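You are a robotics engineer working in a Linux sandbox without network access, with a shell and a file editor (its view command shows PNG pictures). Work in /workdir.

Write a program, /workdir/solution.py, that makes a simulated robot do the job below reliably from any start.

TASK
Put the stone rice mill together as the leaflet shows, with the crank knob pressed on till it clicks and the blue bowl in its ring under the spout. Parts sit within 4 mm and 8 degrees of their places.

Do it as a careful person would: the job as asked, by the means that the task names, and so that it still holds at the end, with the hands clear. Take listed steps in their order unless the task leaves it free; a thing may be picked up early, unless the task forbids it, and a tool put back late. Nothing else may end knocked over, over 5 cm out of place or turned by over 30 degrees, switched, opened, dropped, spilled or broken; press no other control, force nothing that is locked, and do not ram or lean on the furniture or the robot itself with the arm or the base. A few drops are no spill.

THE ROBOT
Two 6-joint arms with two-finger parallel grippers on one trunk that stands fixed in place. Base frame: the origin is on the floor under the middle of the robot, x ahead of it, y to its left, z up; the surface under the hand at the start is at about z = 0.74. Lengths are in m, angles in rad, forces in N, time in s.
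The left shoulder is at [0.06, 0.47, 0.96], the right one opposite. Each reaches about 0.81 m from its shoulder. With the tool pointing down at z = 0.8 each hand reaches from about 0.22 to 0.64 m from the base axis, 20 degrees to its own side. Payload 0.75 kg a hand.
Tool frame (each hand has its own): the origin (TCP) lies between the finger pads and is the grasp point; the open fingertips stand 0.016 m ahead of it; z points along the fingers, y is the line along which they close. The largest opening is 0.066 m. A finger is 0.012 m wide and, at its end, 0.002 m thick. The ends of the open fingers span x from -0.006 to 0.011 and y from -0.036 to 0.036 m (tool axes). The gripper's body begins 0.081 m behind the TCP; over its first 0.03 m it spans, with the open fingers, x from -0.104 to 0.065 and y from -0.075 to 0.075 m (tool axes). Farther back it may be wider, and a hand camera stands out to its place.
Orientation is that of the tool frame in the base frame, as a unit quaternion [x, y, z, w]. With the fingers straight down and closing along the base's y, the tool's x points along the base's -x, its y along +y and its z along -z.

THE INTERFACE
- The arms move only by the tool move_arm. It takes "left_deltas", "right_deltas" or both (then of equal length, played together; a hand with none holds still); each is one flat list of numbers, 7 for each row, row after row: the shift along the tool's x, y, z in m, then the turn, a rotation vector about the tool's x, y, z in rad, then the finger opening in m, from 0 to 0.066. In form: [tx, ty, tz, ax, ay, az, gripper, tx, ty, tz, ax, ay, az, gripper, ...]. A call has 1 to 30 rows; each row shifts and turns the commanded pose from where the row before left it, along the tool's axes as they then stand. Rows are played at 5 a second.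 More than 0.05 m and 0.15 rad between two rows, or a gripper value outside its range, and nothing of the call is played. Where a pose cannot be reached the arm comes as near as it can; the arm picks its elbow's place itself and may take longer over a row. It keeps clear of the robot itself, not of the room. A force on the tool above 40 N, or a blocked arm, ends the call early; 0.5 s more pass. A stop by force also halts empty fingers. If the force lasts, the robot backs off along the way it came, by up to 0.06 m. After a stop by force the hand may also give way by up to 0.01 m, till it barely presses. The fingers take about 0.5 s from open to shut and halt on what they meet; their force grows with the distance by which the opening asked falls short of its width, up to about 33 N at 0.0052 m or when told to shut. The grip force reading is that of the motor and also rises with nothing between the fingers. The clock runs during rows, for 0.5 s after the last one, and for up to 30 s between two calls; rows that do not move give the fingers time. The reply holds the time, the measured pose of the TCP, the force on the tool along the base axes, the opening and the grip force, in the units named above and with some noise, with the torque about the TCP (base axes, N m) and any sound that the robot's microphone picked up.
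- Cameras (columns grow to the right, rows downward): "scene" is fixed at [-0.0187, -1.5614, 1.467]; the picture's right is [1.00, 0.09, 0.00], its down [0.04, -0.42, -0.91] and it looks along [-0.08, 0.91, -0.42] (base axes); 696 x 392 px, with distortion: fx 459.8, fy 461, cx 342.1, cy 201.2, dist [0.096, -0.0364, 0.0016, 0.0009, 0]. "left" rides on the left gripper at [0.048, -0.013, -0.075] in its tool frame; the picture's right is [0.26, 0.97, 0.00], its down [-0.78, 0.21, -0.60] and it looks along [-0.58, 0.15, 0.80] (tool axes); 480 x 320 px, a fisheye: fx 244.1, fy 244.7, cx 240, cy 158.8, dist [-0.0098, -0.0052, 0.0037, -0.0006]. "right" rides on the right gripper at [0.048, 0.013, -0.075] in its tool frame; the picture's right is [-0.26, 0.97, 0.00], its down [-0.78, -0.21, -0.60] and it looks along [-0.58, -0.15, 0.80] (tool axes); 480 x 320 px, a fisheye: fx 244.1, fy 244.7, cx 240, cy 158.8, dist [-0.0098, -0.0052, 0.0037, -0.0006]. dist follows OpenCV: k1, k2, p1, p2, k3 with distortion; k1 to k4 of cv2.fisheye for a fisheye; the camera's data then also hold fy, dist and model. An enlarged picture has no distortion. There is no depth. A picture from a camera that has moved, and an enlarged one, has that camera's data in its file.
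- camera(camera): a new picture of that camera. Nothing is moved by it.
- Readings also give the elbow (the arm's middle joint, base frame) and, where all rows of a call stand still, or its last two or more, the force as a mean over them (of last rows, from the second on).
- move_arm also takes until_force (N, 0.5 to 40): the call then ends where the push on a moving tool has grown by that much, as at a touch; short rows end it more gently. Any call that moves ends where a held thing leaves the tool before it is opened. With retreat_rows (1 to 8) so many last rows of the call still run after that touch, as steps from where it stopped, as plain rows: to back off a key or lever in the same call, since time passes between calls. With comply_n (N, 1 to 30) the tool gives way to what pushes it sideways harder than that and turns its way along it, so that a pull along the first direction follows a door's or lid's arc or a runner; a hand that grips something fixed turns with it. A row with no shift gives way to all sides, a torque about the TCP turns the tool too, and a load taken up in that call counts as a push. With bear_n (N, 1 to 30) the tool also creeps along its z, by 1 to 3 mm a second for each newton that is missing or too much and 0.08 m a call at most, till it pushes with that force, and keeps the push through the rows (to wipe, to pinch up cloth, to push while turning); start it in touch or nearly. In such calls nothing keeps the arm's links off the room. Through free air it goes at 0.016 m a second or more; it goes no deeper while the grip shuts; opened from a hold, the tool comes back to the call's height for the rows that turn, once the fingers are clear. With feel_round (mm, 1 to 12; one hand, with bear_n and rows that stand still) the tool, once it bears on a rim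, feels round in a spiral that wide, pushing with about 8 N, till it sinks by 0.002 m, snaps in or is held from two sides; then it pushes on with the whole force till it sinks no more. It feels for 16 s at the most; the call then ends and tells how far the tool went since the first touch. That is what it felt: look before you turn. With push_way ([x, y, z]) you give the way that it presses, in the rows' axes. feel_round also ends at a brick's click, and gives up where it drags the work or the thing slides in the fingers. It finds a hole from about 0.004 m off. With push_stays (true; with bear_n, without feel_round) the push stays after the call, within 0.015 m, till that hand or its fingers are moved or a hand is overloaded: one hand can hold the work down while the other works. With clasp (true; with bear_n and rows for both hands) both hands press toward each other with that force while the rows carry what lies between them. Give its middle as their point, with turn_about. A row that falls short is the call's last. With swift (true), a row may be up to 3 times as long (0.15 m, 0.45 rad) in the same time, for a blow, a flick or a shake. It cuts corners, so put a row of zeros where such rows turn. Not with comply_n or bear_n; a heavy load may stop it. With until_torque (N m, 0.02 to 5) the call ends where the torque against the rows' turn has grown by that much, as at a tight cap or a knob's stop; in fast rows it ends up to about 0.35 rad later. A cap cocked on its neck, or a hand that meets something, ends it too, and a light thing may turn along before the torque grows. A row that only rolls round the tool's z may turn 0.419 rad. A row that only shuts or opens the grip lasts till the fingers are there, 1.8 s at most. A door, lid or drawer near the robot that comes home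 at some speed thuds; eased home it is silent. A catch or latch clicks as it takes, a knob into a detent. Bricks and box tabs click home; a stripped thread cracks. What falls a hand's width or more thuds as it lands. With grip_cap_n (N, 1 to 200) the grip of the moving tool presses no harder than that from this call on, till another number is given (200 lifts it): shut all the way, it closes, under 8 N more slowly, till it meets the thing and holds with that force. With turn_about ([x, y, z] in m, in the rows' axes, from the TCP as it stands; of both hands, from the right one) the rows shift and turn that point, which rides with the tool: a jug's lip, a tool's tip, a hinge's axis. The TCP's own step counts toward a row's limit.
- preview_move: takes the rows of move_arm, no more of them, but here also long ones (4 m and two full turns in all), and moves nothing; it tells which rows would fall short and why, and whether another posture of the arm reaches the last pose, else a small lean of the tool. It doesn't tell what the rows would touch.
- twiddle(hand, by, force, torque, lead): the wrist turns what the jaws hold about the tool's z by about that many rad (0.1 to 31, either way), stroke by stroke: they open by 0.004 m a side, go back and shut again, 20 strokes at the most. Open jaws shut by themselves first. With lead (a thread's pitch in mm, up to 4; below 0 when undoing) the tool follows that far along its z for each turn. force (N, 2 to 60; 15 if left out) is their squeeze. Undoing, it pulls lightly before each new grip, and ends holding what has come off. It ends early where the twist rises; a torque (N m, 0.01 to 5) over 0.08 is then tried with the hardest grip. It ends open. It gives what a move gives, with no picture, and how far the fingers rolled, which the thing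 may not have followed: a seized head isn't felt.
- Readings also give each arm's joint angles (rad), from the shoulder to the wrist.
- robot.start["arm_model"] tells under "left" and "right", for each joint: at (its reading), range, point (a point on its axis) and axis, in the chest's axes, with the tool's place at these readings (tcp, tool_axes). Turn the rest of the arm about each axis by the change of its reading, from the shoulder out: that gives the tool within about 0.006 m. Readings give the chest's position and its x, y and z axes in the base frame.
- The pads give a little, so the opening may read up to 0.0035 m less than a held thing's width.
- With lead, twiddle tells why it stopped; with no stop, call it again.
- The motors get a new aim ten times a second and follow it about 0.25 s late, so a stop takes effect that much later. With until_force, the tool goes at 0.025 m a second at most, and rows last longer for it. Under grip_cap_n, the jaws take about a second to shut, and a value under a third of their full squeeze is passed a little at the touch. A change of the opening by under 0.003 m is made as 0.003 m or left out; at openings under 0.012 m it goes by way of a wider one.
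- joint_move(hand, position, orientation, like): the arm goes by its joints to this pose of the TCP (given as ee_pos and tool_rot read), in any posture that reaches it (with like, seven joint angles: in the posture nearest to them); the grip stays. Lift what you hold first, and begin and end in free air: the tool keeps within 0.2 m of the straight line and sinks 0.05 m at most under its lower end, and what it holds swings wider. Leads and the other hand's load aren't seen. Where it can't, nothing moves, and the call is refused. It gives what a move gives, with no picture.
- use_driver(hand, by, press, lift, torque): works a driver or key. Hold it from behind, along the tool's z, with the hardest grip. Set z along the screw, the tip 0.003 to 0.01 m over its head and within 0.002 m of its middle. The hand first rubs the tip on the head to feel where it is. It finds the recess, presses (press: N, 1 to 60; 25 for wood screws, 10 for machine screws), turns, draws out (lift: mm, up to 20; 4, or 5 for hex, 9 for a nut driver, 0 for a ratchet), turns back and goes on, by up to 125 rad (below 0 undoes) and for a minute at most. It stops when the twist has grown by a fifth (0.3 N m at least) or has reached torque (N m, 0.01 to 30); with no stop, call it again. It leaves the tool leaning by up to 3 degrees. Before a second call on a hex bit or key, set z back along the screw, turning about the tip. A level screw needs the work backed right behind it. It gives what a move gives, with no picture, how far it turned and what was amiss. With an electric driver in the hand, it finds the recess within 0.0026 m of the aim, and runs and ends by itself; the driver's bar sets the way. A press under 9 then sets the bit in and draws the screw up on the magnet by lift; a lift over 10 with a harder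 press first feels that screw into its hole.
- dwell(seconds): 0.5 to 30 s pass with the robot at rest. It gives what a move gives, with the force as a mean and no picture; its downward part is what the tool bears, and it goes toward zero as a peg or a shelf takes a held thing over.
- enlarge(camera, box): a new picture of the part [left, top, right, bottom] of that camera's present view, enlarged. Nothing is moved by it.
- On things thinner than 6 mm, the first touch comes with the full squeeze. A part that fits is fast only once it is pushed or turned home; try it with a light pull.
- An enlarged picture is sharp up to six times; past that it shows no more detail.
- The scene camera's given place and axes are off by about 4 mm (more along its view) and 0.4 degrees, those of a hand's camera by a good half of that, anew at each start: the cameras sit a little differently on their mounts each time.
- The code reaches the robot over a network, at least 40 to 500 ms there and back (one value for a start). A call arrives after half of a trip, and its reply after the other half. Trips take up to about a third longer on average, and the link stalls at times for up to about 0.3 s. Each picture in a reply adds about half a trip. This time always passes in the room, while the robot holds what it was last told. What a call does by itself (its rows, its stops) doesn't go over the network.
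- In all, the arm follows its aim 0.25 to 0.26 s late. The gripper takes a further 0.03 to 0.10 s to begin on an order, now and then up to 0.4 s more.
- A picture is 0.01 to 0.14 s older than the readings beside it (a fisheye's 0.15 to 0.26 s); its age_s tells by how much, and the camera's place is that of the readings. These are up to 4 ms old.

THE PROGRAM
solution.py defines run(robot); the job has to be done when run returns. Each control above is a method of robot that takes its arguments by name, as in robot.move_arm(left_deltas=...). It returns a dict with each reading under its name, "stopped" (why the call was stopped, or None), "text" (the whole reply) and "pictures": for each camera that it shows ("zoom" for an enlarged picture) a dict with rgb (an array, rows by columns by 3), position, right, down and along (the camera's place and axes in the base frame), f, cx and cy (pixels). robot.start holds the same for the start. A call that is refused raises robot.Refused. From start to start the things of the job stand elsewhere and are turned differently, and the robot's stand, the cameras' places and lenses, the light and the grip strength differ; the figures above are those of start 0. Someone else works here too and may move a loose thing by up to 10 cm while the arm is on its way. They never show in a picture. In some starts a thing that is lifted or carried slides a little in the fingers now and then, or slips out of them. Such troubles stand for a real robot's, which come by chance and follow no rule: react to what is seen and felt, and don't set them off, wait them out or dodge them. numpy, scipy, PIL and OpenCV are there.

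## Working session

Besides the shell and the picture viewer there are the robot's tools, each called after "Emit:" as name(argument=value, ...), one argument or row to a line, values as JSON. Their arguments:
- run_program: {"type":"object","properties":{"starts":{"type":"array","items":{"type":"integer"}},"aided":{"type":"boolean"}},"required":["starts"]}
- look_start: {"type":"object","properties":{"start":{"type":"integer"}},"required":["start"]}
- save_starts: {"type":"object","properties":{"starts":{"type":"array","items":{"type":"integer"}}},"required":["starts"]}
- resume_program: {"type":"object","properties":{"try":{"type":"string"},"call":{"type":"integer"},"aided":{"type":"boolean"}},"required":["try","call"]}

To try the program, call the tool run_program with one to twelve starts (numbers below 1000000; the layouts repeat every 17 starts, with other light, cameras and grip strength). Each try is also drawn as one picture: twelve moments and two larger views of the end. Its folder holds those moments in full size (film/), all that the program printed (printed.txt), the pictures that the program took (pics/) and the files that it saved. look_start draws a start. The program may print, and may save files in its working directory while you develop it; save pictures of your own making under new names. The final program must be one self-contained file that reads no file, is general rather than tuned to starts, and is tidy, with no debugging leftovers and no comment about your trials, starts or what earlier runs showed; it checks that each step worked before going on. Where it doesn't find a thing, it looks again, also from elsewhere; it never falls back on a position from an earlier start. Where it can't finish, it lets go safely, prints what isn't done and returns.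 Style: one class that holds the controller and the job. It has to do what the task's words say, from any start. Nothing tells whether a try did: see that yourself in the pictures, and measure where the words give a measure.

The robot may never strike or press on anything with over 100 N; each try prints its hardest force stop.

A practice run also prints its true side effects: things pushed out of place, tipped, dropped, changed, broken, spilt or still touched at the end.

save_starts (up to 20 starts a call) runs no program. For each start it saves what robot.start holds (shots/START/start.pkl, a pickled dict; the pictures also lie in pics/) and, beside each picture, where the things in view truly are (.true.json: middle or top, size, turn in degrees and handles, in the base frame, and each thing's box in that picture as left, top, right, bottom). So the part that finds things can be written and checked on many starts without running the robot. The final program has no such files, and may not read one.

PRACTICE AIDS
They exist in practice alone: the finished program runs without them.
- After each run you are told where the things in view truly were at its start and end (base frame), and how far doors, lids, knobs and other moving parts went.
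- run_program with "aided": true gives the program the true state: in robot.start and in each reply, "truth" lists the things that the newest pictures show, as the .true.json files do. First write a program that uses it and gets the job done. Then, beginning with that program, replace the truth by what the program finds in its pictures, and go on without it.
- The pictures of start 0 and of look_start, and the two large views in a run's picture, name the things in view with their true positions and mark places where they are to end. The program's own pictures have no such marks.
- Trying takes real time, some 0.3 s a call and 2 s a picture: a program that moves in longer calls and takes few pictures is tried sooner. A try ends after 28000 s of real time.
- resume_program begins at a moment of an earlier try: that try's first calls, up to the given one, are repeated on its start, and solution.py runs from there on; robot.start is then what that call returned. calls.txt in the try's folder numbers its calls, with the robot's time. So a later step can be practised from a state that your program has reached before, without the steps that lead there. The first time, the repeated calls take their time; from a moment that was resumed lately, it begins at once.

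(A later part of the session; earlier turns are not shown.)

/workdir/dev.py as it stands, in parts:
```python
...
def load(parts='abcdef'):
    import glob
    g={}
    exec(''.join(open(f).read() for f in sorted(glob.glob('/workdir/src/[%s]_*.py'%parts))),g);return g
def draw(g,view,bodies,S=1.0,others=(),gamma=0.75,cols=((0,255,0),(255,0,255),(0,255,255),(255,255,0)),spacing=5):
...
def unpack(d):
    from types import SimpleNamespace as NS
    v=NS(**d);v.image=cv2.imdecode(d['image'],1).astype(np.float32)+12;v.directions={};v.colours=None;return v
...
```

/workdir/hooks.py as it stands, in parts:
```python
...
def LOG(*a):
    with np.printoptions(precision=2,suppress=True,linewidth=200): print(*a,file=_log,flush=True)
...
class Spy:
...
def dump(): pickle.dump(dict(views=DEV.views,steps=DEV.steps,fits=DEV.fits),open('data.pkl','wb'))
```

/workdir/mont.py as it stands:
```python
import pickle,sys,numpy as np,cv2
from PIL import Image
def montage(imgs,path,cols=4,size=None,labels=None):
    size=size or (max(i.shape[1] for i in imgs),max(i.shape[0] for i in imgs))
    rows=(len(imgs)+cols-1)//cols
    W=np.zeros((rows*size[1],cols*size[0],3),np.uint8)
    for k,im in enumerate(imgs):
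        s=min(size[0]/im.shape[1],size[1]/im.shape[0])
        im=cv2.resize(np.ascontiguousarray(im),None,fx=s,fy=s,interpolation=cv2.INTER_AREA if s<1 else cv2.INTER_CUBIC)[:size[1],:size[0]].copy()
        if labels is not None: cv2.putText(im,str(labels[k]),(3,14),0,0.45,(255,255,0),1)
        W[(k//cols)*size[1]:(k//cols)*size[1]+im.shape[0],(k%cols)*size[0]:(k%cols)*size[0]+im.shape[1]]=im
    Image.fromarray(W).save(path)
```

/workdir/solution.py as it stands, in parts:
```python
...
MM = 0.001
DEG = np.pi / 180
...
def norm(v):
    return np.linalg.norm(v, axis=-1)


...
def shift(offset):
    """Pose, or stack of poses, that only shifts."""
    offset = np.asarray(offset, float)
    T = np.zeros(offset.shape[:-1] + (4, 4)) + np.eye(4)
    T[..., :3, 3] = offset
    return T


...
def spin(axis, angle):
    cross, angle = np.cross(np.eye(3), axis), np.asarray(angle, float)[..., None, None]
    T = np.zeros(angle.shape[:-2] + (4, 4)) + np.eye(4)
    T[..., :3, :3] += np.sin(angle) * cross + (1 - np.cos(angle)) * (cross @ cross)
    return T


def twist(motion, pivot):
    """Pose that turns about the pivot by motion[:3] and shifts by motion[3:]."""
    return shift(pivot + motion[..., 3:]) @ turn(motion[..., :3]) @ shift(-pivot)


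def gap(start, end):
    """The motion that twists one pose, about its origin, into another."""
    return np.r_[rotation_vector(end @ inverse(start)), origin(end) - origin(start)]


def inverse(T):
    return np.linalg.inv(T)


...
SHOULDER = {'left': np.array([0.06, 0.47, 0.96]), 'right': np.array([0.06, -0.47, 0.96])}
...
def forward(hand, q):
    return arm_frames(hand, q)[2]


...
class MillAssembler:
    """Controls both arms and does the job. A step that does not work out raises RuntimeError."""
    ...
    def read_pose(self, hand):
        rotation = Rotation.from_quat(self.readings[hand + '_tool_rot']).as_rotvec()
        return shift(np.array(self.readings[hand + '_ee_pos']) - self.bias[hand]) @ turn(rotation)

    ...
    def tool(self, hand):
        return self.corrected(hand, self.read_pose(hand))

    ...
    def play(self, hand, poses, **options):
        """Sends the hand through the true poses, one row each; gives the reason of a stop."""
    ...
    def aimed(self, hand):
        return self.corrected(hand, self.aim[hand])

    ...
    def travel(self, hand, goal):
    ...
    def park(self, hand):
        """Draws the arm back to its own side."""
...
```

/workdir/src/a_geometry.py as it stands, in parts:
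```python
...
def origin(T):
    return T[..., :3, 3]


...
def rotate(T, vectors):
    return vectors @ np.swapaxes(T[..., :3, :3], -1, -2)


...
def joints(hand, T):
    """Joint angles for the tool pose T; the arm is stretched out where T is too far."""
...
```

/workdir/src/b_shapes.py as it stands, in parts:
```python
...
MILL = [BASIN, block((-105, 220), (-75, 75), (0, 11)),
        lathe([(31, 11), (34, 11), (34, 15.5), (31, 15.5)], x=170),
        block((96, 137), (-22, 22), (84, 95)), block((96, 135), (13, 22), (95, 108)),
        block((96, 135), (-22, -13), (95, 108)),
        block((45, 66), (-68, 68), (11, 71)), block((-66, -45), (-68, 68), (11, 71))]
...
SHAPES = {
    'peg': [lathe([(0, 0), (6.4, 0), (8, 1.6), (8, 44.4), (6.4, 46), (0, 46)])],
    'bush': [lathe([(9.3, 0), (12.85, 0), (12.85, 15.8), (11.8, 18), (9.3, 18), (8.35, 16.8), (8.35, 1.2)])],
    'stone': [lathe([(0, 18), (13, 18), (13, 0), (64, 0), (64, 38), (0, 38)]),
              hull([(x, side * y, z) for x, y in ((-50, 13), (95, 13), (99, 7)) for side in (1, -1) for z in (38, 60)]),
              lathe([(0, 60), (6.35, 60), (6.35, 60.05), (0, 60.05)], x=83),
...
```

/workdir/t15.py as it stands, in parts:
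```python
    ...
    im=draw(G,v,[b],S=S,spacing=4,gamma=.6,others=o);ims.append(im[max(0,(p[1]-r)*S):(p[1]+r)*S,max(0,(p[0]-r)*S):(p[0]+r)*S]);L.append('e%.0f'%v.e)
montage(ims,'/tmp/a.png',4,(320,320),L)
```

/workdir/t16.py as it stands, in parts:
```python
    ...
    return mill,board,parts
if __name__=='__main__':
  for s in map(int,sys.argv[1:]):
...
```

```bash
cd /workdir; for s in 3 6; do echo == $s; grep -v identify runs/010_start$s/log.txt | sed -n '/insert/,$p' | grep -v '^    [a-z(]\{2\}\|File\|~~\|\^^' | cut -c1-170; done
```

```text
== 3
 insert 97 30 [ 0.74  0.8   0.99  0.01  0.83 -0.02]
  watch True 0.30
  load#22 peg match 0.85/98 slid [-3.6 -1.8  4.8] [ 0.4 -1.4 -0.3] sd [0.4 0.4 0.4] tilt 1.4 | tgt 0.76/888 [-0.4  0.2  0.7] rel [ 0.2 -3.8 23.9] cpu 0.3
    s102 z929.8 err [-1.1  0.5 -1.7] [0.  0.1 0.1] aim [0.8 2.7 8.3] F [5. 0. 3.]
    s103 z927.3 err [-0.2  0.5  3.5] [ 0.1 -0.2  0. ] aim [ 0.8  3.1 12.2] F [ 9. -1.  2.]
    s104 z924.8 err [-0.1  0.4  1.6] [-0.  -0.3  0.1] aim [ 0.8  3.4 13.1] F [ 6. -1.  1.]
    s105 z922.3 err [ 1.1 -0.4  3.8] [-0.3 -0.4  0.2] aim [ 1.9  2.9 16.6] F [14. -0.  2.]
    s106 z920.6 err [ 0.7 -0.2  2. ] [-0.3 -0.3  0. ] aim [ 2.4  2.8 17.8] F [5. 0. 0.]
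  load#23 peg match 0.87/100 slid [ 0.2 -0.3 -0.1] [ 0.1  0.  -0.1] sd [0.4 0.3 0.4] tilt 0.5 | tgt 0.76/892 [-0.3  0.1  0.6] rel [-1.3 -0.8  9.7] cpu 0.4
    s109 z916.1 err [-0.7 -0.4 -2.7] [ 0.   0.3 -0.1] aim [ 1.5  2.5 14.8] F [10.  0.  4.]
    s110 z913.6 err [ 0.3  0.3 -0.3] [ 0.1  0.3 -0. ] aim [ 1.9  2.9 15. ] F [10. -1.  3.]
    s111 z911.1 err [ 0.6 -0.4 -2.5] [0.2 0.1 0. ] aim [ 2.5  2.3 12.6] F [-12.  -1.  -1.]
    s112 z909.6 err [ 0.8 -0.6 -3.3] [0.2 0.1 0. ] aim [3.2 1.9 9.7] F [-10.   1.   2.]
  press
    s113 z910.9 err [-0.3 -0.6 -1.1] [ 0.1  0.2 -0. ] aim [2.7 1.3 9.3] F [-4. -1.  4.]
    s114 z908.9 err [-0.6 -0.7 -0.9] [0.1 0.3 0.1] aim [2.4 1.3 9.5] F [-7. -1.  2.]
    s115 z906.9 err [-0.8 -0.7 -1.7] [0.1 0.3 0.1] aim [2.3 1.2 8.7] F [-7.  0.  3.]
    s116 z904.9 err [-1.5 -1.  -2.9] [0.1 0.4 0. ] aim [1.5 1.  7.5] F [-6.  0.  1.]
    s117 z902.9 err [-1.3 -0.6 -4.3] [-0.3  0.3  0.1] aim [1.7 1.4 6.1] F [-6.  1.  4.]
    s118 z900.9 err [-1.4 -0.6 -6.2] [-0.3  0.3  0.1] aim [1.6 1.4 4.2] F [-15.   0.   6.]
    s119 z898.9 err [-2.6 -0.6 -8.2] [-0.3  0.7  0.1] aim [0.5 1.4 2.2] F [ 4. -0.  9.]
  pressed to 0.020510700571862665
  load#24 peg match 0.89/87 slid [ 1.3 -0.2 -0.8] [ 0.2  2.6 -0.2] sd [0.4 0.4 0.4] tilt 2.0 | tgt 0.75/866 [-0.1  0.   0.3] rel [ 0.6  1.4 -1.6] cpu 0.4
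  RAISE insert the peg did not go in
Traceback (most recent call last):
RuntimeError: the peg did not go in

SNAP 121 end
== 6
 insert 107 15 [-0.64  0.76  1.   -0.04  1.12  0.14]
  watch True 0.30
  load#31 peg match 0.58/86 slid [-0.1 -0.6  2.4] [ 1.7  1.3 -0.7] sd [0.4 0.3 0.4] tilt 9.7 | tgt 0.77/929 [0.1 0.9 0.3] rel [-9.9  1.5 39.6] cpu 0.3
    s112 z928.5 err [-0.7 -0.9 14.7] [ 0.2 -1.5 -0.1] aim [-0.1  2.4 23.4] F [22. -0. -1.]
    s113 z923.6 err [-0.8 -1.3  3. ] [-0.1 -0.4 -0.1] aim [-0.7  1.3 23.4] F [21.  0. -0.]
    s114 z920.0 err [ 0.3 -0.8  0.9] [-0.1 -0.2  0. ] aim [-0.3  0.7 23.7] F [23.  0. -1.]
    s115 z917.2 err [ 1.3  0.9 -0.1] [-0.1  0.2 -0.1] aim [ 0.9  1.8 23.4] F [23. -0. -1.]
    s116 z914.7 err [ 0.9  1.1 -2.2] [-0.1  0.3  0.1] aim [ 1.6  2.7 21.3] F [11. -2. -2.]
    s117 z912.2 err [ 0.3  0.2 -5.2] [-0.2  0.5  0.4] aim [ 1.6  2.6 16.5] F [ 5. -1. -0.]
    s118 z909.7 err [-0.3  0.2 -8. ] [-0.1  0.6  0.2] aim [1.3 2.8 9.5] F [1. 0. 2.]
    s119 z909.0 err [-1.2  0.7 -4.1] [ 0.2  0.6 -0.1] aim [0.2 3.4 7. ] F [-8. -0.  2.]
  load#32 peg match 0.55/87 slid [ 0.2 -0.3 -0.5] [ 0.1 -1.6 -0. ] sd [0.4 0.3 0.4] tilt 2.2 | tgt 0.77/914 [-0.3  0.9 -1.6] rel [ 0.3 -1.2 18.3] cpu 0.3
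    s122 z908.8 err [ 1.8 -1.  -0.2] [-0.   0.3 -0.4] aim [2.2 2.2 7.7] F [-16.   1.   1.]
    s123 z905.5 err [-0.3 -0.5 -3.3] [0.1 0.3 0.2] aim [1.6 2.  4.4] F [-18.   0.   4.]
    s124 z903.0 err [-0.7 -0.4 -5.7] [0.1 0.3 0.2] aim [ 1.   1.6 -0.6] F [-12.   1.   7.]
    s125 z900.5 err [-3.1 -0.7 -7.9] [ 0.3  0.9 -0.3] aim [-2.   1.  -7.3] F [-10.   1.  11.]
    s126 z898.0 err [-4.9 -0.4 -7.8] [ 0.2  1.7 -0.4] aim [ -6.2   0.8 -13.5] F [ 9. -0. 17.]
    s127 z895.6 err [-2.3 -0.9 -2.9] [-0.2  0.5  0.1] aim [ -7.5  -0.1 -14.9] F [ 3.  0. 15.]
  press
    s128 z896.6 err [-0.8 -0.6 -0.3] [-0.1  0.1  0.2] aim [ -7.8  -0.5 -14.6] F [ 7.  1. 15.]
    s129 z894.6 err [ 0.1 -0.6 -0.7] [-0.2 -0.1  0.2] aim [ -7.   -0.4 -15. ] F [ 8.  1. 17.]
    s130 z892.6 err [ 0.6 -0.6 -1.6] [-0.2 -0.1  0.2] aim [ -6.5  -0.4 -15.9] F [ 8.  0. 17.]
    s131 z890.6 err [ 0.6 -0.7 -2. ] [-0.2 -0.1  0.2] aim [ -6.5  -0.5 -16.3] F [ 7.  1. 17.]
    s132 z888.6 err [ 0.5 -0.6 -2.1] [-0.2 -0.1  0.2] aim [ -6.6  -0.5 -16.4] F [ 8. -0. 17.]
    s133 z886.6 err [ 0.3 -0.8 -0.5] [-0.3 -0.3  0.1] aim [ -6.8  -0.7 -14.8] F [ 1.  1. 15.]
    s134 z884.6 err [ 0.2 -0.9 -0.8] [-0.2 -0.2  0.1] aim [ -6.9  -0.8 -15.1] F [ 8.  0. 16.]
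    s135 z882.6 err [-0.1 -0.8 -1.6] [-0.2 -0.1 -0. ] aim [ -7.1  -0.7 -15.9] F [ 7.  1. 16.]
    s136 z880.6 err [ 0.1 -0.8 -2.5] [-0.2 -0.1 -0.1] aim [ -7.   -0.7 -16.8] F [ 7.  0. 17.]
    s137 z878.6 err [ 0.1 -1.2 -1.3] [-0.3 -0.2  0. ] aim [ -7.   -1.1 -15.6] F [-2.  2. 16.]
    s138 z876.6 err [ 0.  -1.3 -3.3] [-0.3 -0.2  0. ] aim [ -7.   -1.1 -17.6] F [ 1.  0. 19.]
    s139 z874.6 err [-0.1 -1.3 -5.3] [-0.3 -0.2  0. ] aim [ -7.2  -1.1 -19.6] F [-1.  1. 21.]
    s140 z872.6 err [-0.4 -1.3 -7.2] [-0.2 -0.1 -0.1] aim [ -7.5  -1.1 -21.5] F [-2.  0. 23.]
    s141 z870.6 err [-1.  -1.4 -9.1] [-0.2  0.2 -0. ] aim [ -8.   -1.2 -23.4] F [ 2.  0. 26.]
  pressed to 0.007067880831962985
  load#33 peg match 0.71/43 slid [-0.9  0.4 -3. ] [ 0.   4.8 -0. ] sd [0.4 0.4 0.4] tilt 4.6 | tgt 0.72/761 [ 0.5  0.7 -0.1] rel [  0.9   0.8 -13. ] cpu 0.3
  RAISE insert the peg did not go in
Traceback (most recent call last):
RuntimeError: the peg did not go in

SNAP 143 end
```

```bash
cd /workdir; cat > steps.py <<'E'
from dev import *
G=load('a');globals().update(G)
D=pickle.load(open('runs/%s/data.pkl'%sys.argv[1],'rb'));lo,hi=map(int,sys.argv[2:4]);pa=pq=None;pt=0
for s in D['steps']:
    if not lo<=s['call']<=hi: continue
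    a,q=joints(s['hand'],s['aim'])*1e3,joints(s['hand'],s['tool'])*1e3
    f=lambda v:' '.join('%5.1f'%x for x in v)
    if pa is not None: print(s['call'],'%.1fs'%(s['t']-pt),'| daim',f(a-pa),'| dq',f(q-pq),'| q-aim',f(q-a))
    pa,pq,pt=a,q,s['t']
E
python3 steps.py 010_start12 127 160; python3 steps.py 010_start3 102 116
```

```text
128 1.0s | daim   3.1  24.6   9.1  36.6 -30.8 -35.7 | dq   0.0  15.2  13.5  54.8 -34.5 -55.5 | q-aim  -5.2   3.1   2.7   0.3   4.9  -6.6
129 0.9s | daim   2.7  20.2  -2.0  -3.9  -7.2   4.4 | dq   3.8  22.8   0.3  -9.1  -4.8   7.8 | q-aim  -4.0   5.7   5.0  -5.0   7.3  -3.2
130 0.9s | daim  -0.3   7.8  -1.6   9.7  -8.8  -9.0 | dq   1.9   8.3  -1.4   5.2 -10.1  -1.1 | q-aim  -1.8   6.3   5.1  -9.4   6.1   4.7
131 0.9s | daim  -1.9   5.4   0.1  10.3  -4.7 -13.6 | dq  -0.8   3.0   1.1  16.0  -8.1 -19.0 | q-aim  -0.7   3.9   6.1  -3.7   2.7  -0.7
132 0.9s | daim  -1.2   7.6  -0.3   2.5  -2.6  -4.2 | dq   0.4   5.6   0.6  10.0  -6.0 -12.8 | q-aim   1.0   1.9   6.9   3.7  -0.7  -9.3
133 0.9s | daim  -1.6   7.9  -0.3  -0.2  -2.0   0.1 | dq  -1.0  10.8   0.7  -3.2  -0.1   5.0 | q-aim   1.5   4.9   7.9   0.8   1.2  -4.3
134 0.9s | daim  -0.8   4.0  -0.5   7.8  -6.2 -10.1 | dq  -1.8   7.2  -1.4  -2.6  -0.3   2.1 | q-aim   0.5   8.1   7.0  -9.6   7.1   7.9
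135 0.9s | daim   0.6  -2.8   0.4   8.7  -4.9 -10.5 | dq  -0.0  -0.4  -0.7  -0.4  -0.9  -4.3 | q-aim  -0.1  10.4   5.9 -18.7  11.1  14.1
143 14.4s | daim 608.8 304.8 -1079.8 -568.6 616.8 1104.7 | dq 606.8 294.9 -1058.1 -546.5 611.5 1086.5 | q-aim  -2.1   0.6  27.6   3.3   5.9  -4.1
144 0.9s | daim  -0.1  -3.3  19.5   2.1 -31.9  -0.7 | dq   1.1   1.1   6.0   1.3 -35.5   1.1 | q-aim  -0.9   5.0  14.1   2.5   2.3  -2.3
145 0.9s | daim  -1.0  -3.8  20.0   0.6  -7.9  -1.8 | dq  -0.3  -0.4  12.2   0.7  -5.5  -1.3 | q-aim  -0.3   8.4   6.2   2.5   4.8  -1.9
146 0.9s | daim  -0.7  -2.4  14.9   0.3  -9.3  -1.0 | dq  -0.2   0.6  22.8   1.0 -16.7  -1.7 | q-aim   0.2  11.3  14.1   3.2  -2.6  -2.5
147 0.9s | daim  -0.5  -1.7   0.0  -0.4  -0.4   0.0 | dq   0.4  -0.0   0.4  -2.3   0.1   1.0 | q-aim   1.2  13.0  14.5   1.4  -2.0  -1.5
150 1.8s | daim  -0.6   0.9   8.7   0.8 -12.0  -1.4 | dq  -1.5  -0.3   6.0   2.9  -7.7  -5.0 | q-aim   0.2  11.8  11.7   3.4   2.2  -5.1
151 0.9s | daim   0.3   1.7   8.6  -0.8 -12.2   1.8 | dq   0.1   2.5  -4.0  -0.5  -0.7  -0.4 | q-aim   0.0  12.5  -0.9   3.7  13.7  -7.3
152 0.9s | daim   0.3   0.9  16.2  -0.3 -16.9   1.9 | dq   0.3  -0.9  16.8  -1.0 -17.9   3.5 | q-aim   0.0  10.7  -0.3   3.1  12.8  -5.7
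153 0.9s | daim   0.0   2.3   3.8   0.6  -4.4  -1.1 | dq  -0.1  -0.3   7.2   0.4  -6.9  -0.9 | q-aim  -0.1   8.1   3.2   2.9  10.3  -5.5
154 1.0s | daim   0.1   3.1  -0.1   0.3  -1.3  -0.5 | dq  -0.2   0.4   7.0   0.5  -7.4  -1.1 | q-aim  -0.3   5.4  10.3   3.0   4.2  -6.0
155 0.9s | daim   0.0   1.2   4.6   0.2  -5.7  -0.3 | dq   0.0   1.0   7.1  -0.6 -10.1   1.3 | q-aim  -0.3   5.2  12.9   2.2  -0.2  -4.4
156 0.9s | daim  -0.0   1.2   4.5   0.2  -5.7  -0.3 | dq   0.5   0.4   2.0  -0.1  -2.4   0.3 | q-aim   0.2   4.4  10.4   2.0   3.0  -3.7
157 0.9s | daim  -0.0   1.3   4.4   0.2  -5.6  -0.3 | dq  -0.8   1.8   4.4   0.7  -6.1  -1.6 | q-aim  -0.6   4.9  10.4   2.5   2.6  -5.0
158 0.9s | daim  -0.0   1.3   4.3   0.2  -5.6  -0.3 | dq   0.4   2.5   1.7  -0.6  -4.1   2.8 | q-aim  -0.2   6.1   7.9   1.7   4.1  -1.9
159 0.9s | daim   0.0   1.4   4.2   0.2  -5.5  -0.3 | dq   0.1  -1.5   8.3  -0.3  -8.6  -0.6 | q-aim  -0.1   3.2  11.9   1.2   1.0  -2.1
160 0.9s | daim  -0.0   1.4   4.1   0.2  -5.5  -0.3 | dq   0.3   4.1  -2.2   0.7  -0.1  -0.0 | q-aim   0.2   6.0   5.7   1.7   6.3  -1.8
103 1.0s | daim   0.7  -4.5  23.0   5.6 -23.9  -1.2 | dq   0.2   1.0  24.6   4.7 -27.1  -0.9 | q-aim  -4.1  19.6  -2.3  -3.2   4.2  -5.0
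104 1.0s | daim   0.4  -3.3   5.8   1.0  -5.3  -0.5 | dq   0.1   0.9  -0.4   0.2   1.1   2.0 | q-aim  -4.4  23.7  -8.6  -3.9  10.7  -2.5
105 1.0s | daim   0.3  -2.8  10.8   1.0 -12.0  -2.3 | dq  -0.2  -0.7  16.4   6.0 -13.1  -0.6 | q-aim  -4.9  25.8  -2.9   1.1   9.7  -0.8
106 1.0s | daim   0.4  -1.3  -0.2  -3.8  -4.7  -1.9 | dq  -0.3   0.1   0.1   0.2  -2.2  -3.2 | q-aim  -5.6  27.2  -2.6   5.1  12.1  -2.0
109 2.3s | daim   0.2   1.7   7.6  -0.9 -12.4   0.2 | dq   0.8  -1.1   4.9  -1.1 -13.8  -2.0 | q-aim  -5.0  24.3  -5.3   5.0  10.7  -4.3
110 1.0s | daim  -0.1   3.5   8.2  -1.6  -8.8   2.2 | dq  -0.4  -1.0  18.7  -2.6 -19.1   1.5 | q-aim  -5.4  19.9   5.2   4.0   0.4  -5.0
111 1.0s | daim   0.2   5.9  -3.2   0.8   1.6   0.7 | dq   2.5   1.0  -2.0  -5.7   4.5   5.7 | q-aim  -3.0  14.9   6.4  -2.5   3.2   0.1
112 1.0s | daim  -1.8   5.9   0.5   5.5  -4.8  -4.0 | dq   0.2  -0.2   2.7  -0.0  -2.5   0.1 | q-aim  -1.0   8.8   8.6  -8.0   5.6   4.2
113 1.0s | daim  -2.0   5.1  -5.4   5.4   1.9  -4.0 | dq  -0.6   5.2  -6.1   2.9  -0.1  -2.5 | q-aim   0.4   8.9   7.8 -10.5   3.5   5.6
114 1.0s | daim   0.0   1.4   4.2   0.1  -5.6  -0.2 | dq   0.5   1.8   4.5  -1.7  -8.0   3.5 | q-aim   1.0   9.4   8.2 -12.3   1.1   9.4
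115 0.9s | daim  -0.0   1.4   4.1   0.1  -5.5  -0.2 | dq   0.0   1.6   1.1   0.1  -2.7  -0.2 | q-aim   1.0   9.6   5.1 -12.3   4.0   9.4
116 1.0s | daim  -0.0   1.5   4.0   0.1  -5.5  -0.2 | dq  -0.0   2.0  -0.1   1.9  -4.9  -1.7 | q-aim   1.0  10.1   1.0 -10.6   4.6   7.9
```

```bash
cd /workdir; cat > exp6.py <<'E'
def run(robot):
    m=MillAssembler(Spy(robot));m.park('left');m.park('right');h='right';R=[]
    def rec(tag):
        r=m.readings;R.append(dict(tag=tag,t=r['time'],aim=m.aim[h],read=m.read_pose(h),q=np.array(r[h+'_joint angles']),F=r[h+'_ft_force']))
    goal=shift(SHOULDER[h]*[1,1,0]+[0,0,.93])@spin(Z,.2)@shift([.64,0,0])@spin(Y,np.pi-28*DEG)
    goal=shift(SHOULDER[h]*[1,1,0]+[0,0,.99])@spin(Z,.75)@shift([.625,0,0])@spin(Y,np.pi-28*DEG)
    m.travel(h,goal);rec('A')
    for i in range(35): m.play(h,[shift(-2*MM*Z)@m.aimed(h)]);rec('A')
    for i in range(5): m.play(h,[m.aimed(h)]);rec('B')
    for i in range(6): m.play(h,[shift(-1*MM*Z)@m.aimed(h)]);rec('C')
    m.travel(h,goal)
    for j in range(6):
        for d in [4]*6+[-4]*12+[4]*6 if j!=1 else [6]*7+[-6]*14+[6]*7:
            q=joints(h,m.aimed(h));q[j]+=d*1e-3;m.play(h,[forward(h,q)]);rec('J%d'%j)
    pickle.dump(R,open('rec.pkl','wb'));LOG(m.readings['text'])
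E
cat src/*.py hooks.py exp6.py > solution.py
```

```text
(no output)
```

Emit:
run_program(
  starts=[12,3],
)

```text
start 12: the program ran to its end; ended at 190 s after 200 calls; force stops 0; side effects: none; picture: runs/011_start12/film.png
truly, at the start (base frame, m): mill base middle [0.544, -0.107, 0.808], turned -90.0 degrees; pivot peg middle [0.521, -0.371, 0.775], turned 101.0 degrees; bronze bush middle [0.394, -0.113, 0.761], turned 50.0 degrees; top stone middle [0.579, 0.213, 0.782], turned -34.0 degrees; crank pin middle [0.327, -0.363, 0.797], turned 124.0 degrees; crank grip middle [0.424, 0.116, 0.779], turned 86.0 degrees; rice hopper middle [0.677, -0.343, 0.785], turned 106.0 degrees; small blue bowl middle [0.353, -0.25, 0.773], turned 126.0 degrees; crank knob middle [0.437, 0.241, 0.762], turned 150.0 degrees; mill board middle [0.504, -0.079, 0.753], turned -90.0 degrees
truly, at the end (base frame, m): mill base middle [0.544, -0.107, 0.808], turned -90.0 degrees; pivot peg middle [0.521, -0.371, 0.775], turned 101.0 degrees; bronze bush middle [0.394, -0.113, 0.761], turned 50.0 degrees; top stone middle [0.579, 0.213, 0.782], turned -34.0 degrees; crank pin middle [0.327, -0.363, 0.797], turned 124.0 degrees; crank grip middle [0.424, 0.116, 0.779], turned 86.0 degrees; rice hopper middle [0.677, -0.343, 0.785], turned 106.0 degrees; small blue bowl middle [0.353, -0.25, 0.773], turned 126.0 degrees; crank knob middle [0.437, 0.241, 0.762], turned 150.0 degrees; mill board middle [0.504, -0.079, 0.753], turned -90.0 degrees; mill leaflet middle [0.852, 0.14, 0.873], turned -92.0 degrees

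start 3: the program ran to its end; ended at 205 s after 200 calls; force stops 0; side effects: none; picture: runs/011_start3/film.png
truly, at the start (base frame, m): mill base middle [0.534, -0.09, 0.808], turned -92.0 degrees; pivot peg middle [0.491, -0.275, 0.775], turned -26.0 degrees; bronze bush middle [0.401, -0.402, 0.761], turned -110.0 degrees; top stone middle [0.499, 0.164, 0.782], turned -11.0 degrees; crank pin middle [0.429, -0.295, 0.797], turned -77.0 degrees; crank grip middle [0.351, 0.154, 0.779], turned 26.0 degrees; rice hopper middle [0.578, -0.344, 0.785], turned -124.0 degrees; small blue bowl middle [0.342, -0.172, 0.773], turned -121.0 degrees; crank knob middle [0.332, 0.227, 0.762], turned -29.0 degrees; mill board middle [0.495, -0.061, 0.753], turned -92.0 degrees
truly, at the end (base frame, m): mill base middle [0.534, -0.09, 0.808], turned -92.0 degrees; pivot peg middle [0.491, -0.275, 0.775], turned -26.0 degrees; bronze bush middle [0.401, -0.402, 0.761], turned -110.0 degrees; top stone middle [0.499, 0.164, 0.782], turned -11.0 degrees; crank pin middle [0.429, -0.295, 0.797], turned -77.0 degrees; crank grip middle [0.351, 0.154, 0.779], turned 26.0 degrees; rice hopper middle [0.578, -0.344, 0.785], turned -124.0 degrees; small blue bowl middle [0.342, -0.172, 0.773], turned -121.0 degrees; crank knob middle [0.332, 0.227, 0.762], turned -29.0 degrees; mill board middle [0.495, -0.061, 0.753], turned -92.0 degrees
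```

```bash
cd /workdir; cat > t17.py <<'E'
from dev import *
G=load('a');globals().update(G)
def plot(series,size=(400,230),title=''):
    W,H=size;im=np.full((H,W,3),255,np.uint8);xs=np.concatenate([s[0] for s in series]);ys=np.concatenate([s[1] for s in series]);x0,x1,y0,y1=xs.min(),xs.max()+1e-9,ys.min(),ys.max()+1e-9
    for (x,y),c in zip(series,[(200,0,0),(0,150,0),(0,0,220),(200,150,0),(150,0,150),(0,150,150)]):
        p=np.c_[30+(x-x0)/(x1-x0)*(W-40),H-15-(y-y0)/(y1-y0)*(H-35)].astype(np.int32);cv2.polylines(im,[p],False,c,1,cv2.LINE_AA)
        for q in p: cv2.circle(im,tuple(int(a) for a in q),2,c,-1)
    cv2.putText(im,'%s x %.0f..%.0f y %.1f..%.1f'%(title,x0,x1,y0,y1),(2,12),0,.42,(0,0,0));return im
if __name__=='__main__':
  ims=[]
  for s in(12,3):
    R=pickle.load(open('runs/011_start%d/rec.pkl'%s,'rb'));h='right'
    for r in R: r['qa']=joints(h,r['aim'])*1e3;r['qr']=joints(h,r['read'])*1e3;r['qm']=r['q'][[0,1,3,4,5,6]]*1e3
    A=[r for r in R if r['tag'] in'ABC'];n=np.arange(len(A));E=np.array([r['qm']-r['qa'] for r in A]);E-=0
    ims.append(plot([(n,E[:,j]) for j in(1,2,4)],title='raw j1 j3 j5'))
    P=np.array([rotate(spin(Z,-.75),origin(r['read'])-origin(r['aim'])) for r in A])*1e3
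    ims.append(plot([(n,P[:,j]) for j in range(3)],title='rad tan z'))
    for j in range(6):
        J=[r for r in R if r['tag']=='J%d'%j];a=np.array([r['qa'][j] for r in J])
        ims.append(plot([(a-a[0],np.array([r[k][j] for r in J])-a[0]) for k in('qm','qr','qa')],title='J%d'%j))
    print(np.array([r['qm'] for r in A[:12]]))
  cv2.imwrite('/tmp/a.png',np.vstack([np.hstack(ims[i:i+4]) for i in range(0,16,4)])[...,::-1])
E
python3 t17.py; cat runs/011_start3/log.txt
```

```text
[[ 747.  668.  883.    2. 1126.   -2.]
 [ 747.  668.  883.    2. 1119.   -2.]
 [ 747.  668.  888.    2. 1112.   -2.]
 [ 747.  668.  895.    2. 1105.   -2.]
 [ 747.  668.  901.    2. 1100.   -2.]
 [ 747.  668.  908.    2. 1094.   -2.]
 [ 747.  670.  913.    2. 1086.   -2.]
 [ 747.  670.  920.    2. 1079.   -2.]
 [ 747.  670.  930.    2. 1070.   -2.]
 [ 749.  670.  932.    2. 1066.   -2.]
 [ 749.  670.  937.    2. 1059.   -2.]
 [ 749.  672.  939.    2. 1054.   -2.]]
[[ 750.  658.  908.   -2. 1115.    0.]
 [ 750.  663.  901.   -2. 1117.    0.]
 [ 750.  663.  901.   -2. 1112.    0.]
 [ 750.  668.  901.   -2. 1110.    0.]
 [ 750.  670.  901.   -2. 1100.    0.]
 [ 750.  670.  911.   -2. 1089.    0.]
 [ 750.  670.  911.   -2. 1089.    0.]
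 [ 750.  672.  920.   -2. 1079.    0.]
 [ 750.  672.  927.   -2. 1070.    0.]
 [ 750.  672.  930.   -2. 1065.    0.]
 [ 750.  672.  946.   -2. 1056.    0.]
 [ 750.  672.  955.   -2. 1049.    0.]]
time: 205.1
left_ee_pos: [0.3092, 0.4199, 1.0818]
left_tool_rot: [0.099, 0.995, 0.001, -0.006]
left_ft_force: [-0.6, 0.5, 0.1]
left_moment: [-0.01, 0.0, -0.02]
left_gripper_width: 0.0661
left_finger_force: 0.1
left_joint angles: [0.199, -0.337, 0.0, 1.845, 0.0, 1.646, -0.002]
left_elbow: [0.018, 0.4782, 1.263]
right_ee_pos: [0.5179, -0.0428, 0.9802]
right_tool_rot: [-0.361, 0.904, 0.084, 0.213]
right_ft_force: [4.8, 4.8, 1.7]
right_moment: [-0.1, -0.05, 0.01]
right_gripper_width: 0.0661
right_finger_force: 0.1
right_joint angles: [0.75, 0.691, 0.0, 0.86, 0.002, 1.127, -0.009]
right_elbow: [0.2332, -0.3082, 1.153]
right joints allow a turn about the tool's z of: [2.967, -2.967]
chest position: [0.0001, 0.0001, 0.9601]
chest axes: [[1.0, 0.0, 0.0], [0.0, 1.0, 0.0], [0.0, 0.0, 1.0]]
```

View /tmp/a.png

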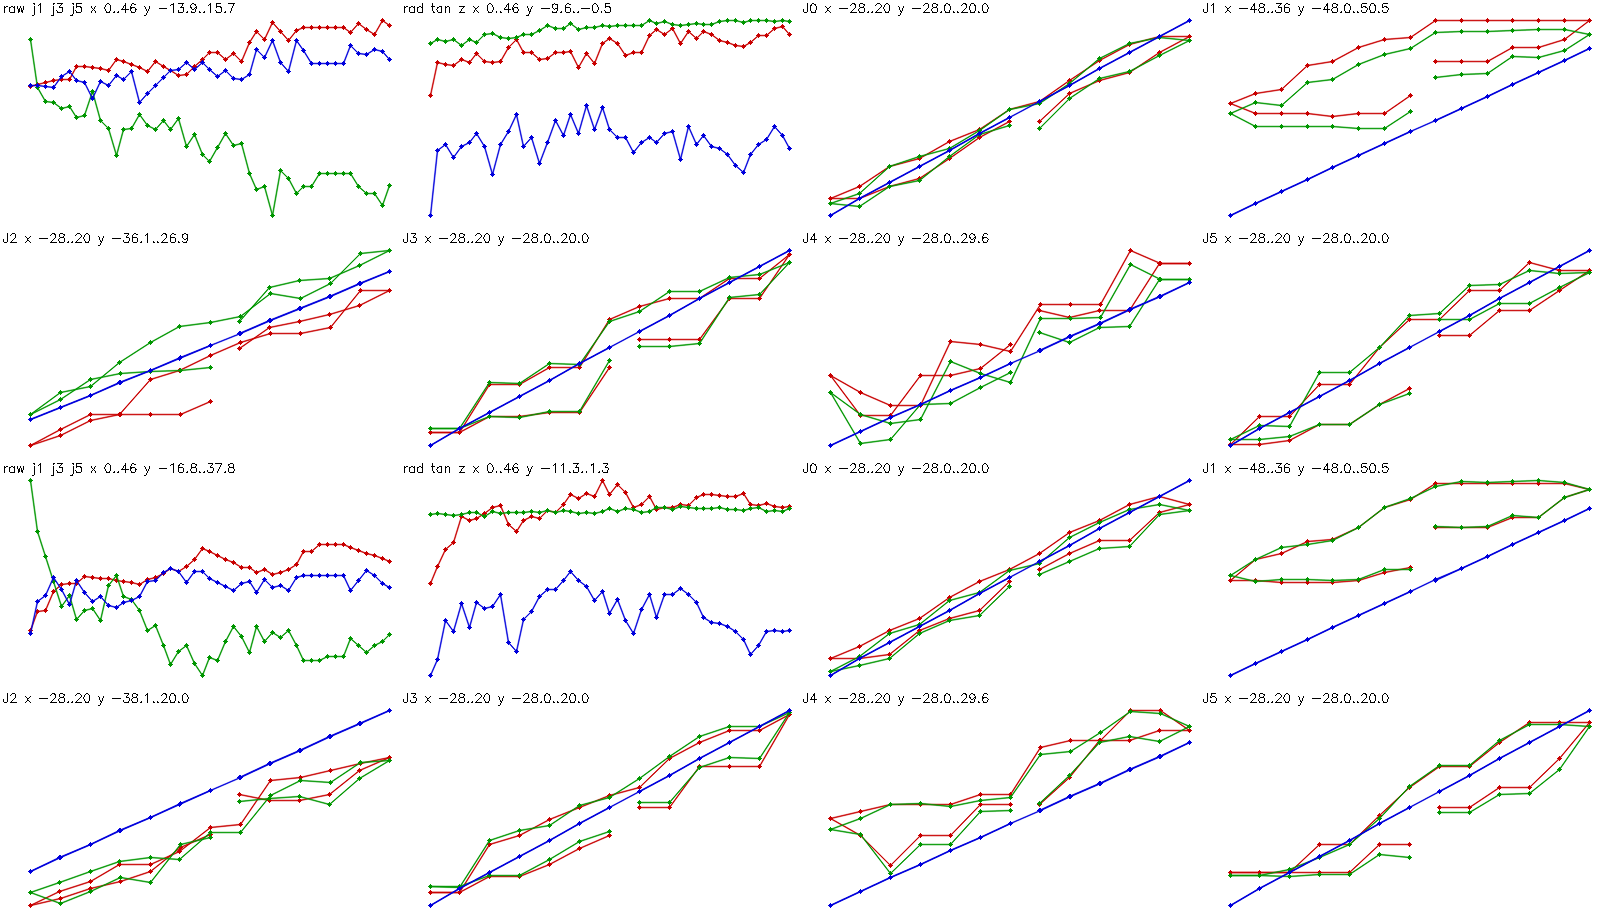

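```bash
cd /workdir; cat > fv.py <<'E'
# python3 fv.py RUN id id ... [RUN id ...] : draws logged fits; vN = raw view of call N
from dev import *
G=load('abcde');globals().update(G);ims=[];L=[];size=400;cols=4
for a in sys.argv[1:]:
    if '=' in a: exec(a);continue
    if 'start' in a: D=pickle.load(open('runs/%s/data.pkl'%a,'rb'));V={v['call']:v for v in D['views']};run=a[9:];continue
    bodies,calls=([],[int(a[1:])]) if a[0]=='v' else D['fits'][int(a)]
    B=[Record(shape=SHAPES.get(b.name,MILL),pose=b.pose) for b in bodies]
    for c in calls: ims.append(draw(G,unpack(V[c]),B,S=1.3,spacing=6,gamma=.6));L.append('%s #%s c%d'%(run,a,c))
montage(ims,'/tmp/a.png',min(cols,len(ims)),(size,size),L)
E
grep -A3 -E "refresh|fingers" runs/010_start6/log.txt | grep -E "load|fingers|refresh"; python3 fv.py 010_start6 29 30 31 32 33 010_start3 22 24
```

```text
  refresh#29 peg 1.00 [353.  101.3 775.9] t0 y-45 cpu 0.3
  fingers 105 0.0 -> 14.5  26N
  load#30 peg match 0.50/135 slid [  4.6  -0.6 -17. ] [ 0.9  6.8 -0.3] sd [0.5 0.4 0.5] tilt 8.5 cpu 0.2
```

View /tmp/a.png

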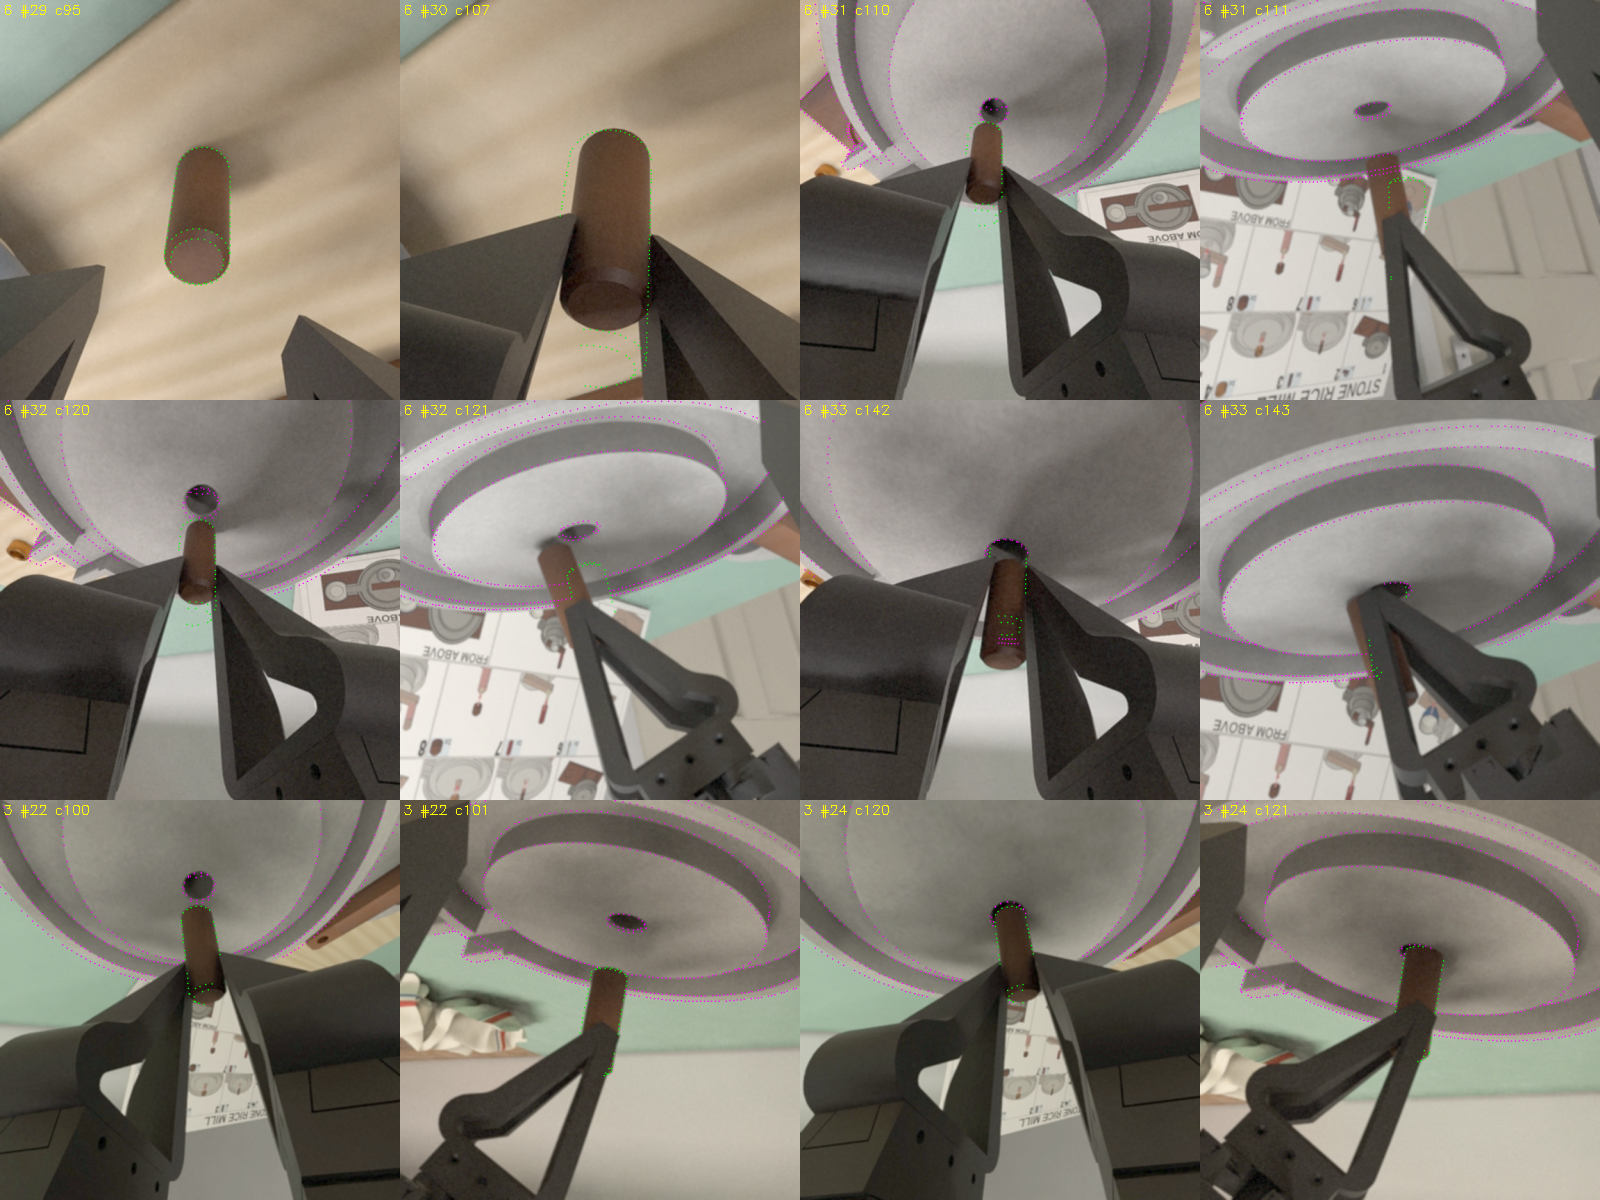

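```bash
cd /workdir; cat > exp6.py <<'E'
def run(robot):
    m=MillAssembler(Spy(robot));m.park('left');m.park('right');h='right';R=[];rng=np.random.default_rng(1)
    def rec(tag,goal):
        r=m.readings;R.append(dict(tag=tag,t=r['time'],aim=m.aim[h],read=m.read_pose(h),q=np.array(r[h+'_joint angles']),F=r[h+'_ft_force'],goal=goal))
    def pose(r,z,tilt): return shift(SHOULDER[h]*[1,1,0]+[0,0,z])@spin(Z,.55)@shift([r,0,0])@spin(Y,np.pi-tilt*DEG)
    goal=pose(.625,.97,28);m.travel(h,goal)
    for i in range(6): m.play(h,[shift(-3*MM*Z)@m.aimed(h)])
    for i in range(12): m.play(h,[shift(.03*MM*Z*(-1)**i)@m.aimed(h)]);rec('tiny',goal)
    for i in range(6): m.play(h,[shift(.03*MM*Z*(-1)**k)@m.aimed(h) for k in range(10)]);rec('tiny10',goal)
    for rep,(r,z,tilt) in enumerate([(.625,.95,28),(.56,.93,5),(.67,.97,42),(.60,.96,20)]):
      for S in ('a','b','c','d'):
        goal=pose(r,z,tilt)
        m.travel(h,shift([0,0,.03]+rng.normal(0,.003,3))@goal);lead=gap(m.tool(h),m.aimed(h));az=m.aimed(h)[2,3];holds=0;tag=S+str(rep)
        for i in range(45):
            e=gap(m.tool(h),goal);left=-e[5]
            if left<-2*MM: break
            step=np.clip((left-4*MM)/2,{'a':2*MM,'b':1*MM,'c':1*MM,'d':1*MM}[S],8*MM)
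            if i>1:
                lead[:3]+=.3*e[:3];lead[3:5]+=.5*e[3:5]
                if S in'cd':
                    F=spin(Z,.55);l=rotate(inverse(F),e[3:]);lead[3:]+=rotate(F,.3*MM*np.tanh((l/(.4*MM))**3)*[1,1,0])
            if S=='c' and 0<left<3*MM and norm(e[3:5])>.35*MM and holds<8: step=0;holds+=1
            az-=step;aim=twist(lead,origin(goal))@goal;aim[2,3]=az
            m.play(h,[aim],**({'until_force':38} if S=='d' else {}));rec(tag,goal)
            if m.readings['stopped']: az=m.aimed(h)[2,3]
    pickle.dump(R,open('rec.pkl','wb'))
E
cat src/*.py hooks.py exp6.py > solution.py
cat > t18.py <<'E'
from t17 import *
import glob
ims=[]
for p in sorted(glob.glob('runs/%s_start*/rec.pkl'%sys.argv[1])):
    R=pickle.load(open(p,'rb'));F=spin(Z,-.55);err=lambda r:rotate(F,origin(r['read'])-origin(r['goal']))*1e3
    for t in('tiny','tiny10'):
        E=np.array([err(r) for r in R if r['tag']==t])
        if len(E): print(t,(E-E[0]).T.round(1))
    for S in sorted({r['tag'][0] for r in R}-{'t'}):
        ser=[];txt=''
        for k in range(4):
            E=np.array([err(r) for r in R if r['tag']==S+str(k)]);i=np.argmax(E[:,2]<0);txt+=' n%d %s'%(len(E),E[i,:2].round(1));E=E[E[:,2]<15];ser.append((-E[:,2],np.clip(E[:,0],-2,2)))
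        ims.append(plot(ser+[(np.array([-15,3]),np.zeros(2))],title=p[9:17]+S));print(p[9:17],S,txt)
n=len(ims)//len(glob.glob('runs/%s_start*/rec.pkl'%sys.argv[1]))
cv2.imwrite('/tmp/a.png',np.vstack([np.hstack(ims[i:i+n]) for i in range(0,len(ims),n)])[...,::-1])
E
```

```text
(no output)
```

Emit:
run_program(
  starts=[12,3,0],
)

```text
start 12: the program ran to its end; ended at 186 s after 171 calls; force stops 0; side effects: none; picture: runs/012_start12/film.png
truly, at the start (base frame, m): mill base middle [0.544, -0.107, 0.808], turned -90.0 degrees; pivot peg middle [0.521, -0.371, 0.775], turned 101.0 degrees; bronze bush middle [0.394, -0.113, 0.761], turned 50.0 degrees; top stone middle [0.579, 0.213, 0.782], turned -34.0 degrees; crank pin middle [0.327, -0.363, 0.797], turned 124.0 degrees; crank grip middle [0.424, 0.116, 0.779], turned 86.0 degrees; rice hopper middle [0.677, -0.343, 0.785], turned 106.0 degrees; small blue bowl middle [0.353, -0.25, 0.773], turned 126.0 degrees; crank knob middle [0.437, 0.241, 0.762], turned 150.0 degrees; mill board middle [0.504, -0.079, 0.753], turned -90.0 degrees
truly, at the end (base frame, m): mill base middle [0.544, -0.107, 0.808], turned -90.0 degrees; pivot peg middle [0.521, -0.371, 0.775], turned 101.0 degrees; bronze bush middle [0.394, -0.113, 0.761], turned 50.0 degrees; top stone middle [0.579, 0.213, 0.782], turned -34.0 degrees; crank pin middle [0.327, -0.363, 0.797], turned 124.0 degrees; crank grip middle [0.424, 0.116, 0.779], turned 86.0 degrees; rice hopper middle [0.677, -0.343, 0.785], turned 106.0 degrees; small blue bowl middle [0.353, -0.25, 0.773], turned 126.0 degrees; crank knob middle [0.437, 0.241, 0.762], turned 150.0 degrees; mill board middle [0.504, -0.079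, 0.753], turned -90.0 degrees; mill leaflet middle [0.852, 0.14, 0.873], turned -92.0 degrees

start 3: the program ran to its end; ended at 215 s after 188 calls; force stops 0; side effects: none; picture: runs/012_start3/film.png
truly, at the start (base frame, m): mill base middle [0.534, -0.09, 0.808], turned -92.0 degrees; pivot peg middle [0.491, -0.275, 0.775], turned -26.0 degrees; bronze bush middle [0.401, -0.402, 0.761], turned -110.0 degrees; top stone middle [0.499, 0.164, 0.782], turned -11.0 degrees; crank pin middle [0.429, -0.295, 0.797], turned -77.0 degrees; crank grip middle [0.351, 0.154, 0.779], turned 26.0 degrees; rice hopper middle [0.578, -0.344, 0.785], turned -124.0 degrees; small blue bowl middle [0.342, -0.172, 0.773], turned -121.0 degrees; crank knob middle [0.332, 0.227, 0.762], turned -29.0 degrees; mill board middle [0.495, -0.061, 0.753], turned -92.0 degrees
truly, at the end (base frame, m): mill base middle [0.534, -0.09, 0.808], turned -92.0 degrees; pivot peg middle [0.491, -0.275, 0.775], turned -26.0 degrees; bronze bush middle [0.401, -0.402, 0.761], turned -110.0 degrees; top stone middle [0.499, 0.164, 0.782], turned -11.0 degrees; crank pin middle [0.429, -0.295, 0.797], turned -77.0 degrees; crank grip middle [0.351, 0.154, 0.779], turned 26.0 degrees; rice hopper middle [0.578, -0.344, 0.785], turned -124.0 degrees; small blue bowl middle [0.342, -0.172, 0.773], turned -121.0 degrees; crank knob middle [0.332, 0.227, 0.762], turned -29.0 degrees; mill board middle [0.495, -0.061, 0.753], turned -92.0 degrees

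start 0: the program ran to its end; ended at 233 s after 218 calls; force stops 0; side effects: none; picture: runs/012_start0/film.png
truly, at the start (base frame, m): mill base middle [0.482, -0.097, 0.808], turned -89.0 degrees; pivot peg middle [0.476, -0.524, 0.748], turned -7.0 degrees; bronze bush middle [0.401, -0.327, 0.761], turned -45.0 degrees; top stone middle [0.43, 0.173, 0.782], turned 87.0 degrees; crank pin middle [0.274, -0.318, 0.797], turned 160.0 degrees; crank grip middle [0.323, 0.091, 0.779], turned -126.0 degrees; rice hopper middle [0.516, -0.376, 0.785], turned 49.0 degrees; small blue bowl middle [0.304, -0.102, 0.773], turned -178.0 degrees; crank knob middle [0.311, 0.319, 0.762], turned 133.0 degrees; mill board middle [0.441, -0.071, 0.753], turned -89.0 degrees
truly, at the end (base frame, m): mill base middle [0.482, -0.097, 0.808], turned -89.0 degrees; pivot peg middle [0.476, -0.524, 0.748], turned -7.0 degrees; bronze bush middle [0.401, -0.327, 0.761], turned -45.0 degrees; top stone middle [0.43, 0.173, 0.782], turned 87.0 degrees; crank pin middle [0.274, -0.318, 0.797], turned 160.0 degrees; crank grip middle [0.323, 0.091, 0.779], turned -126.0 degrees; rice hopper middle [0.516, -0.376, 0.785], turned 49.0 degrees; small blue bowl middle [0.304, -0.102, 0.773], turned -178.0 degrees; crank knob middle [0.311, 0.319, 0.762], turned 133.0 degrees; mill board middle [0.441, -0.071, 0.753], turned -89.0 degrees; mill leaflet middle [0.793, 0.146, 0.873], turned -82.0 degrees
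```

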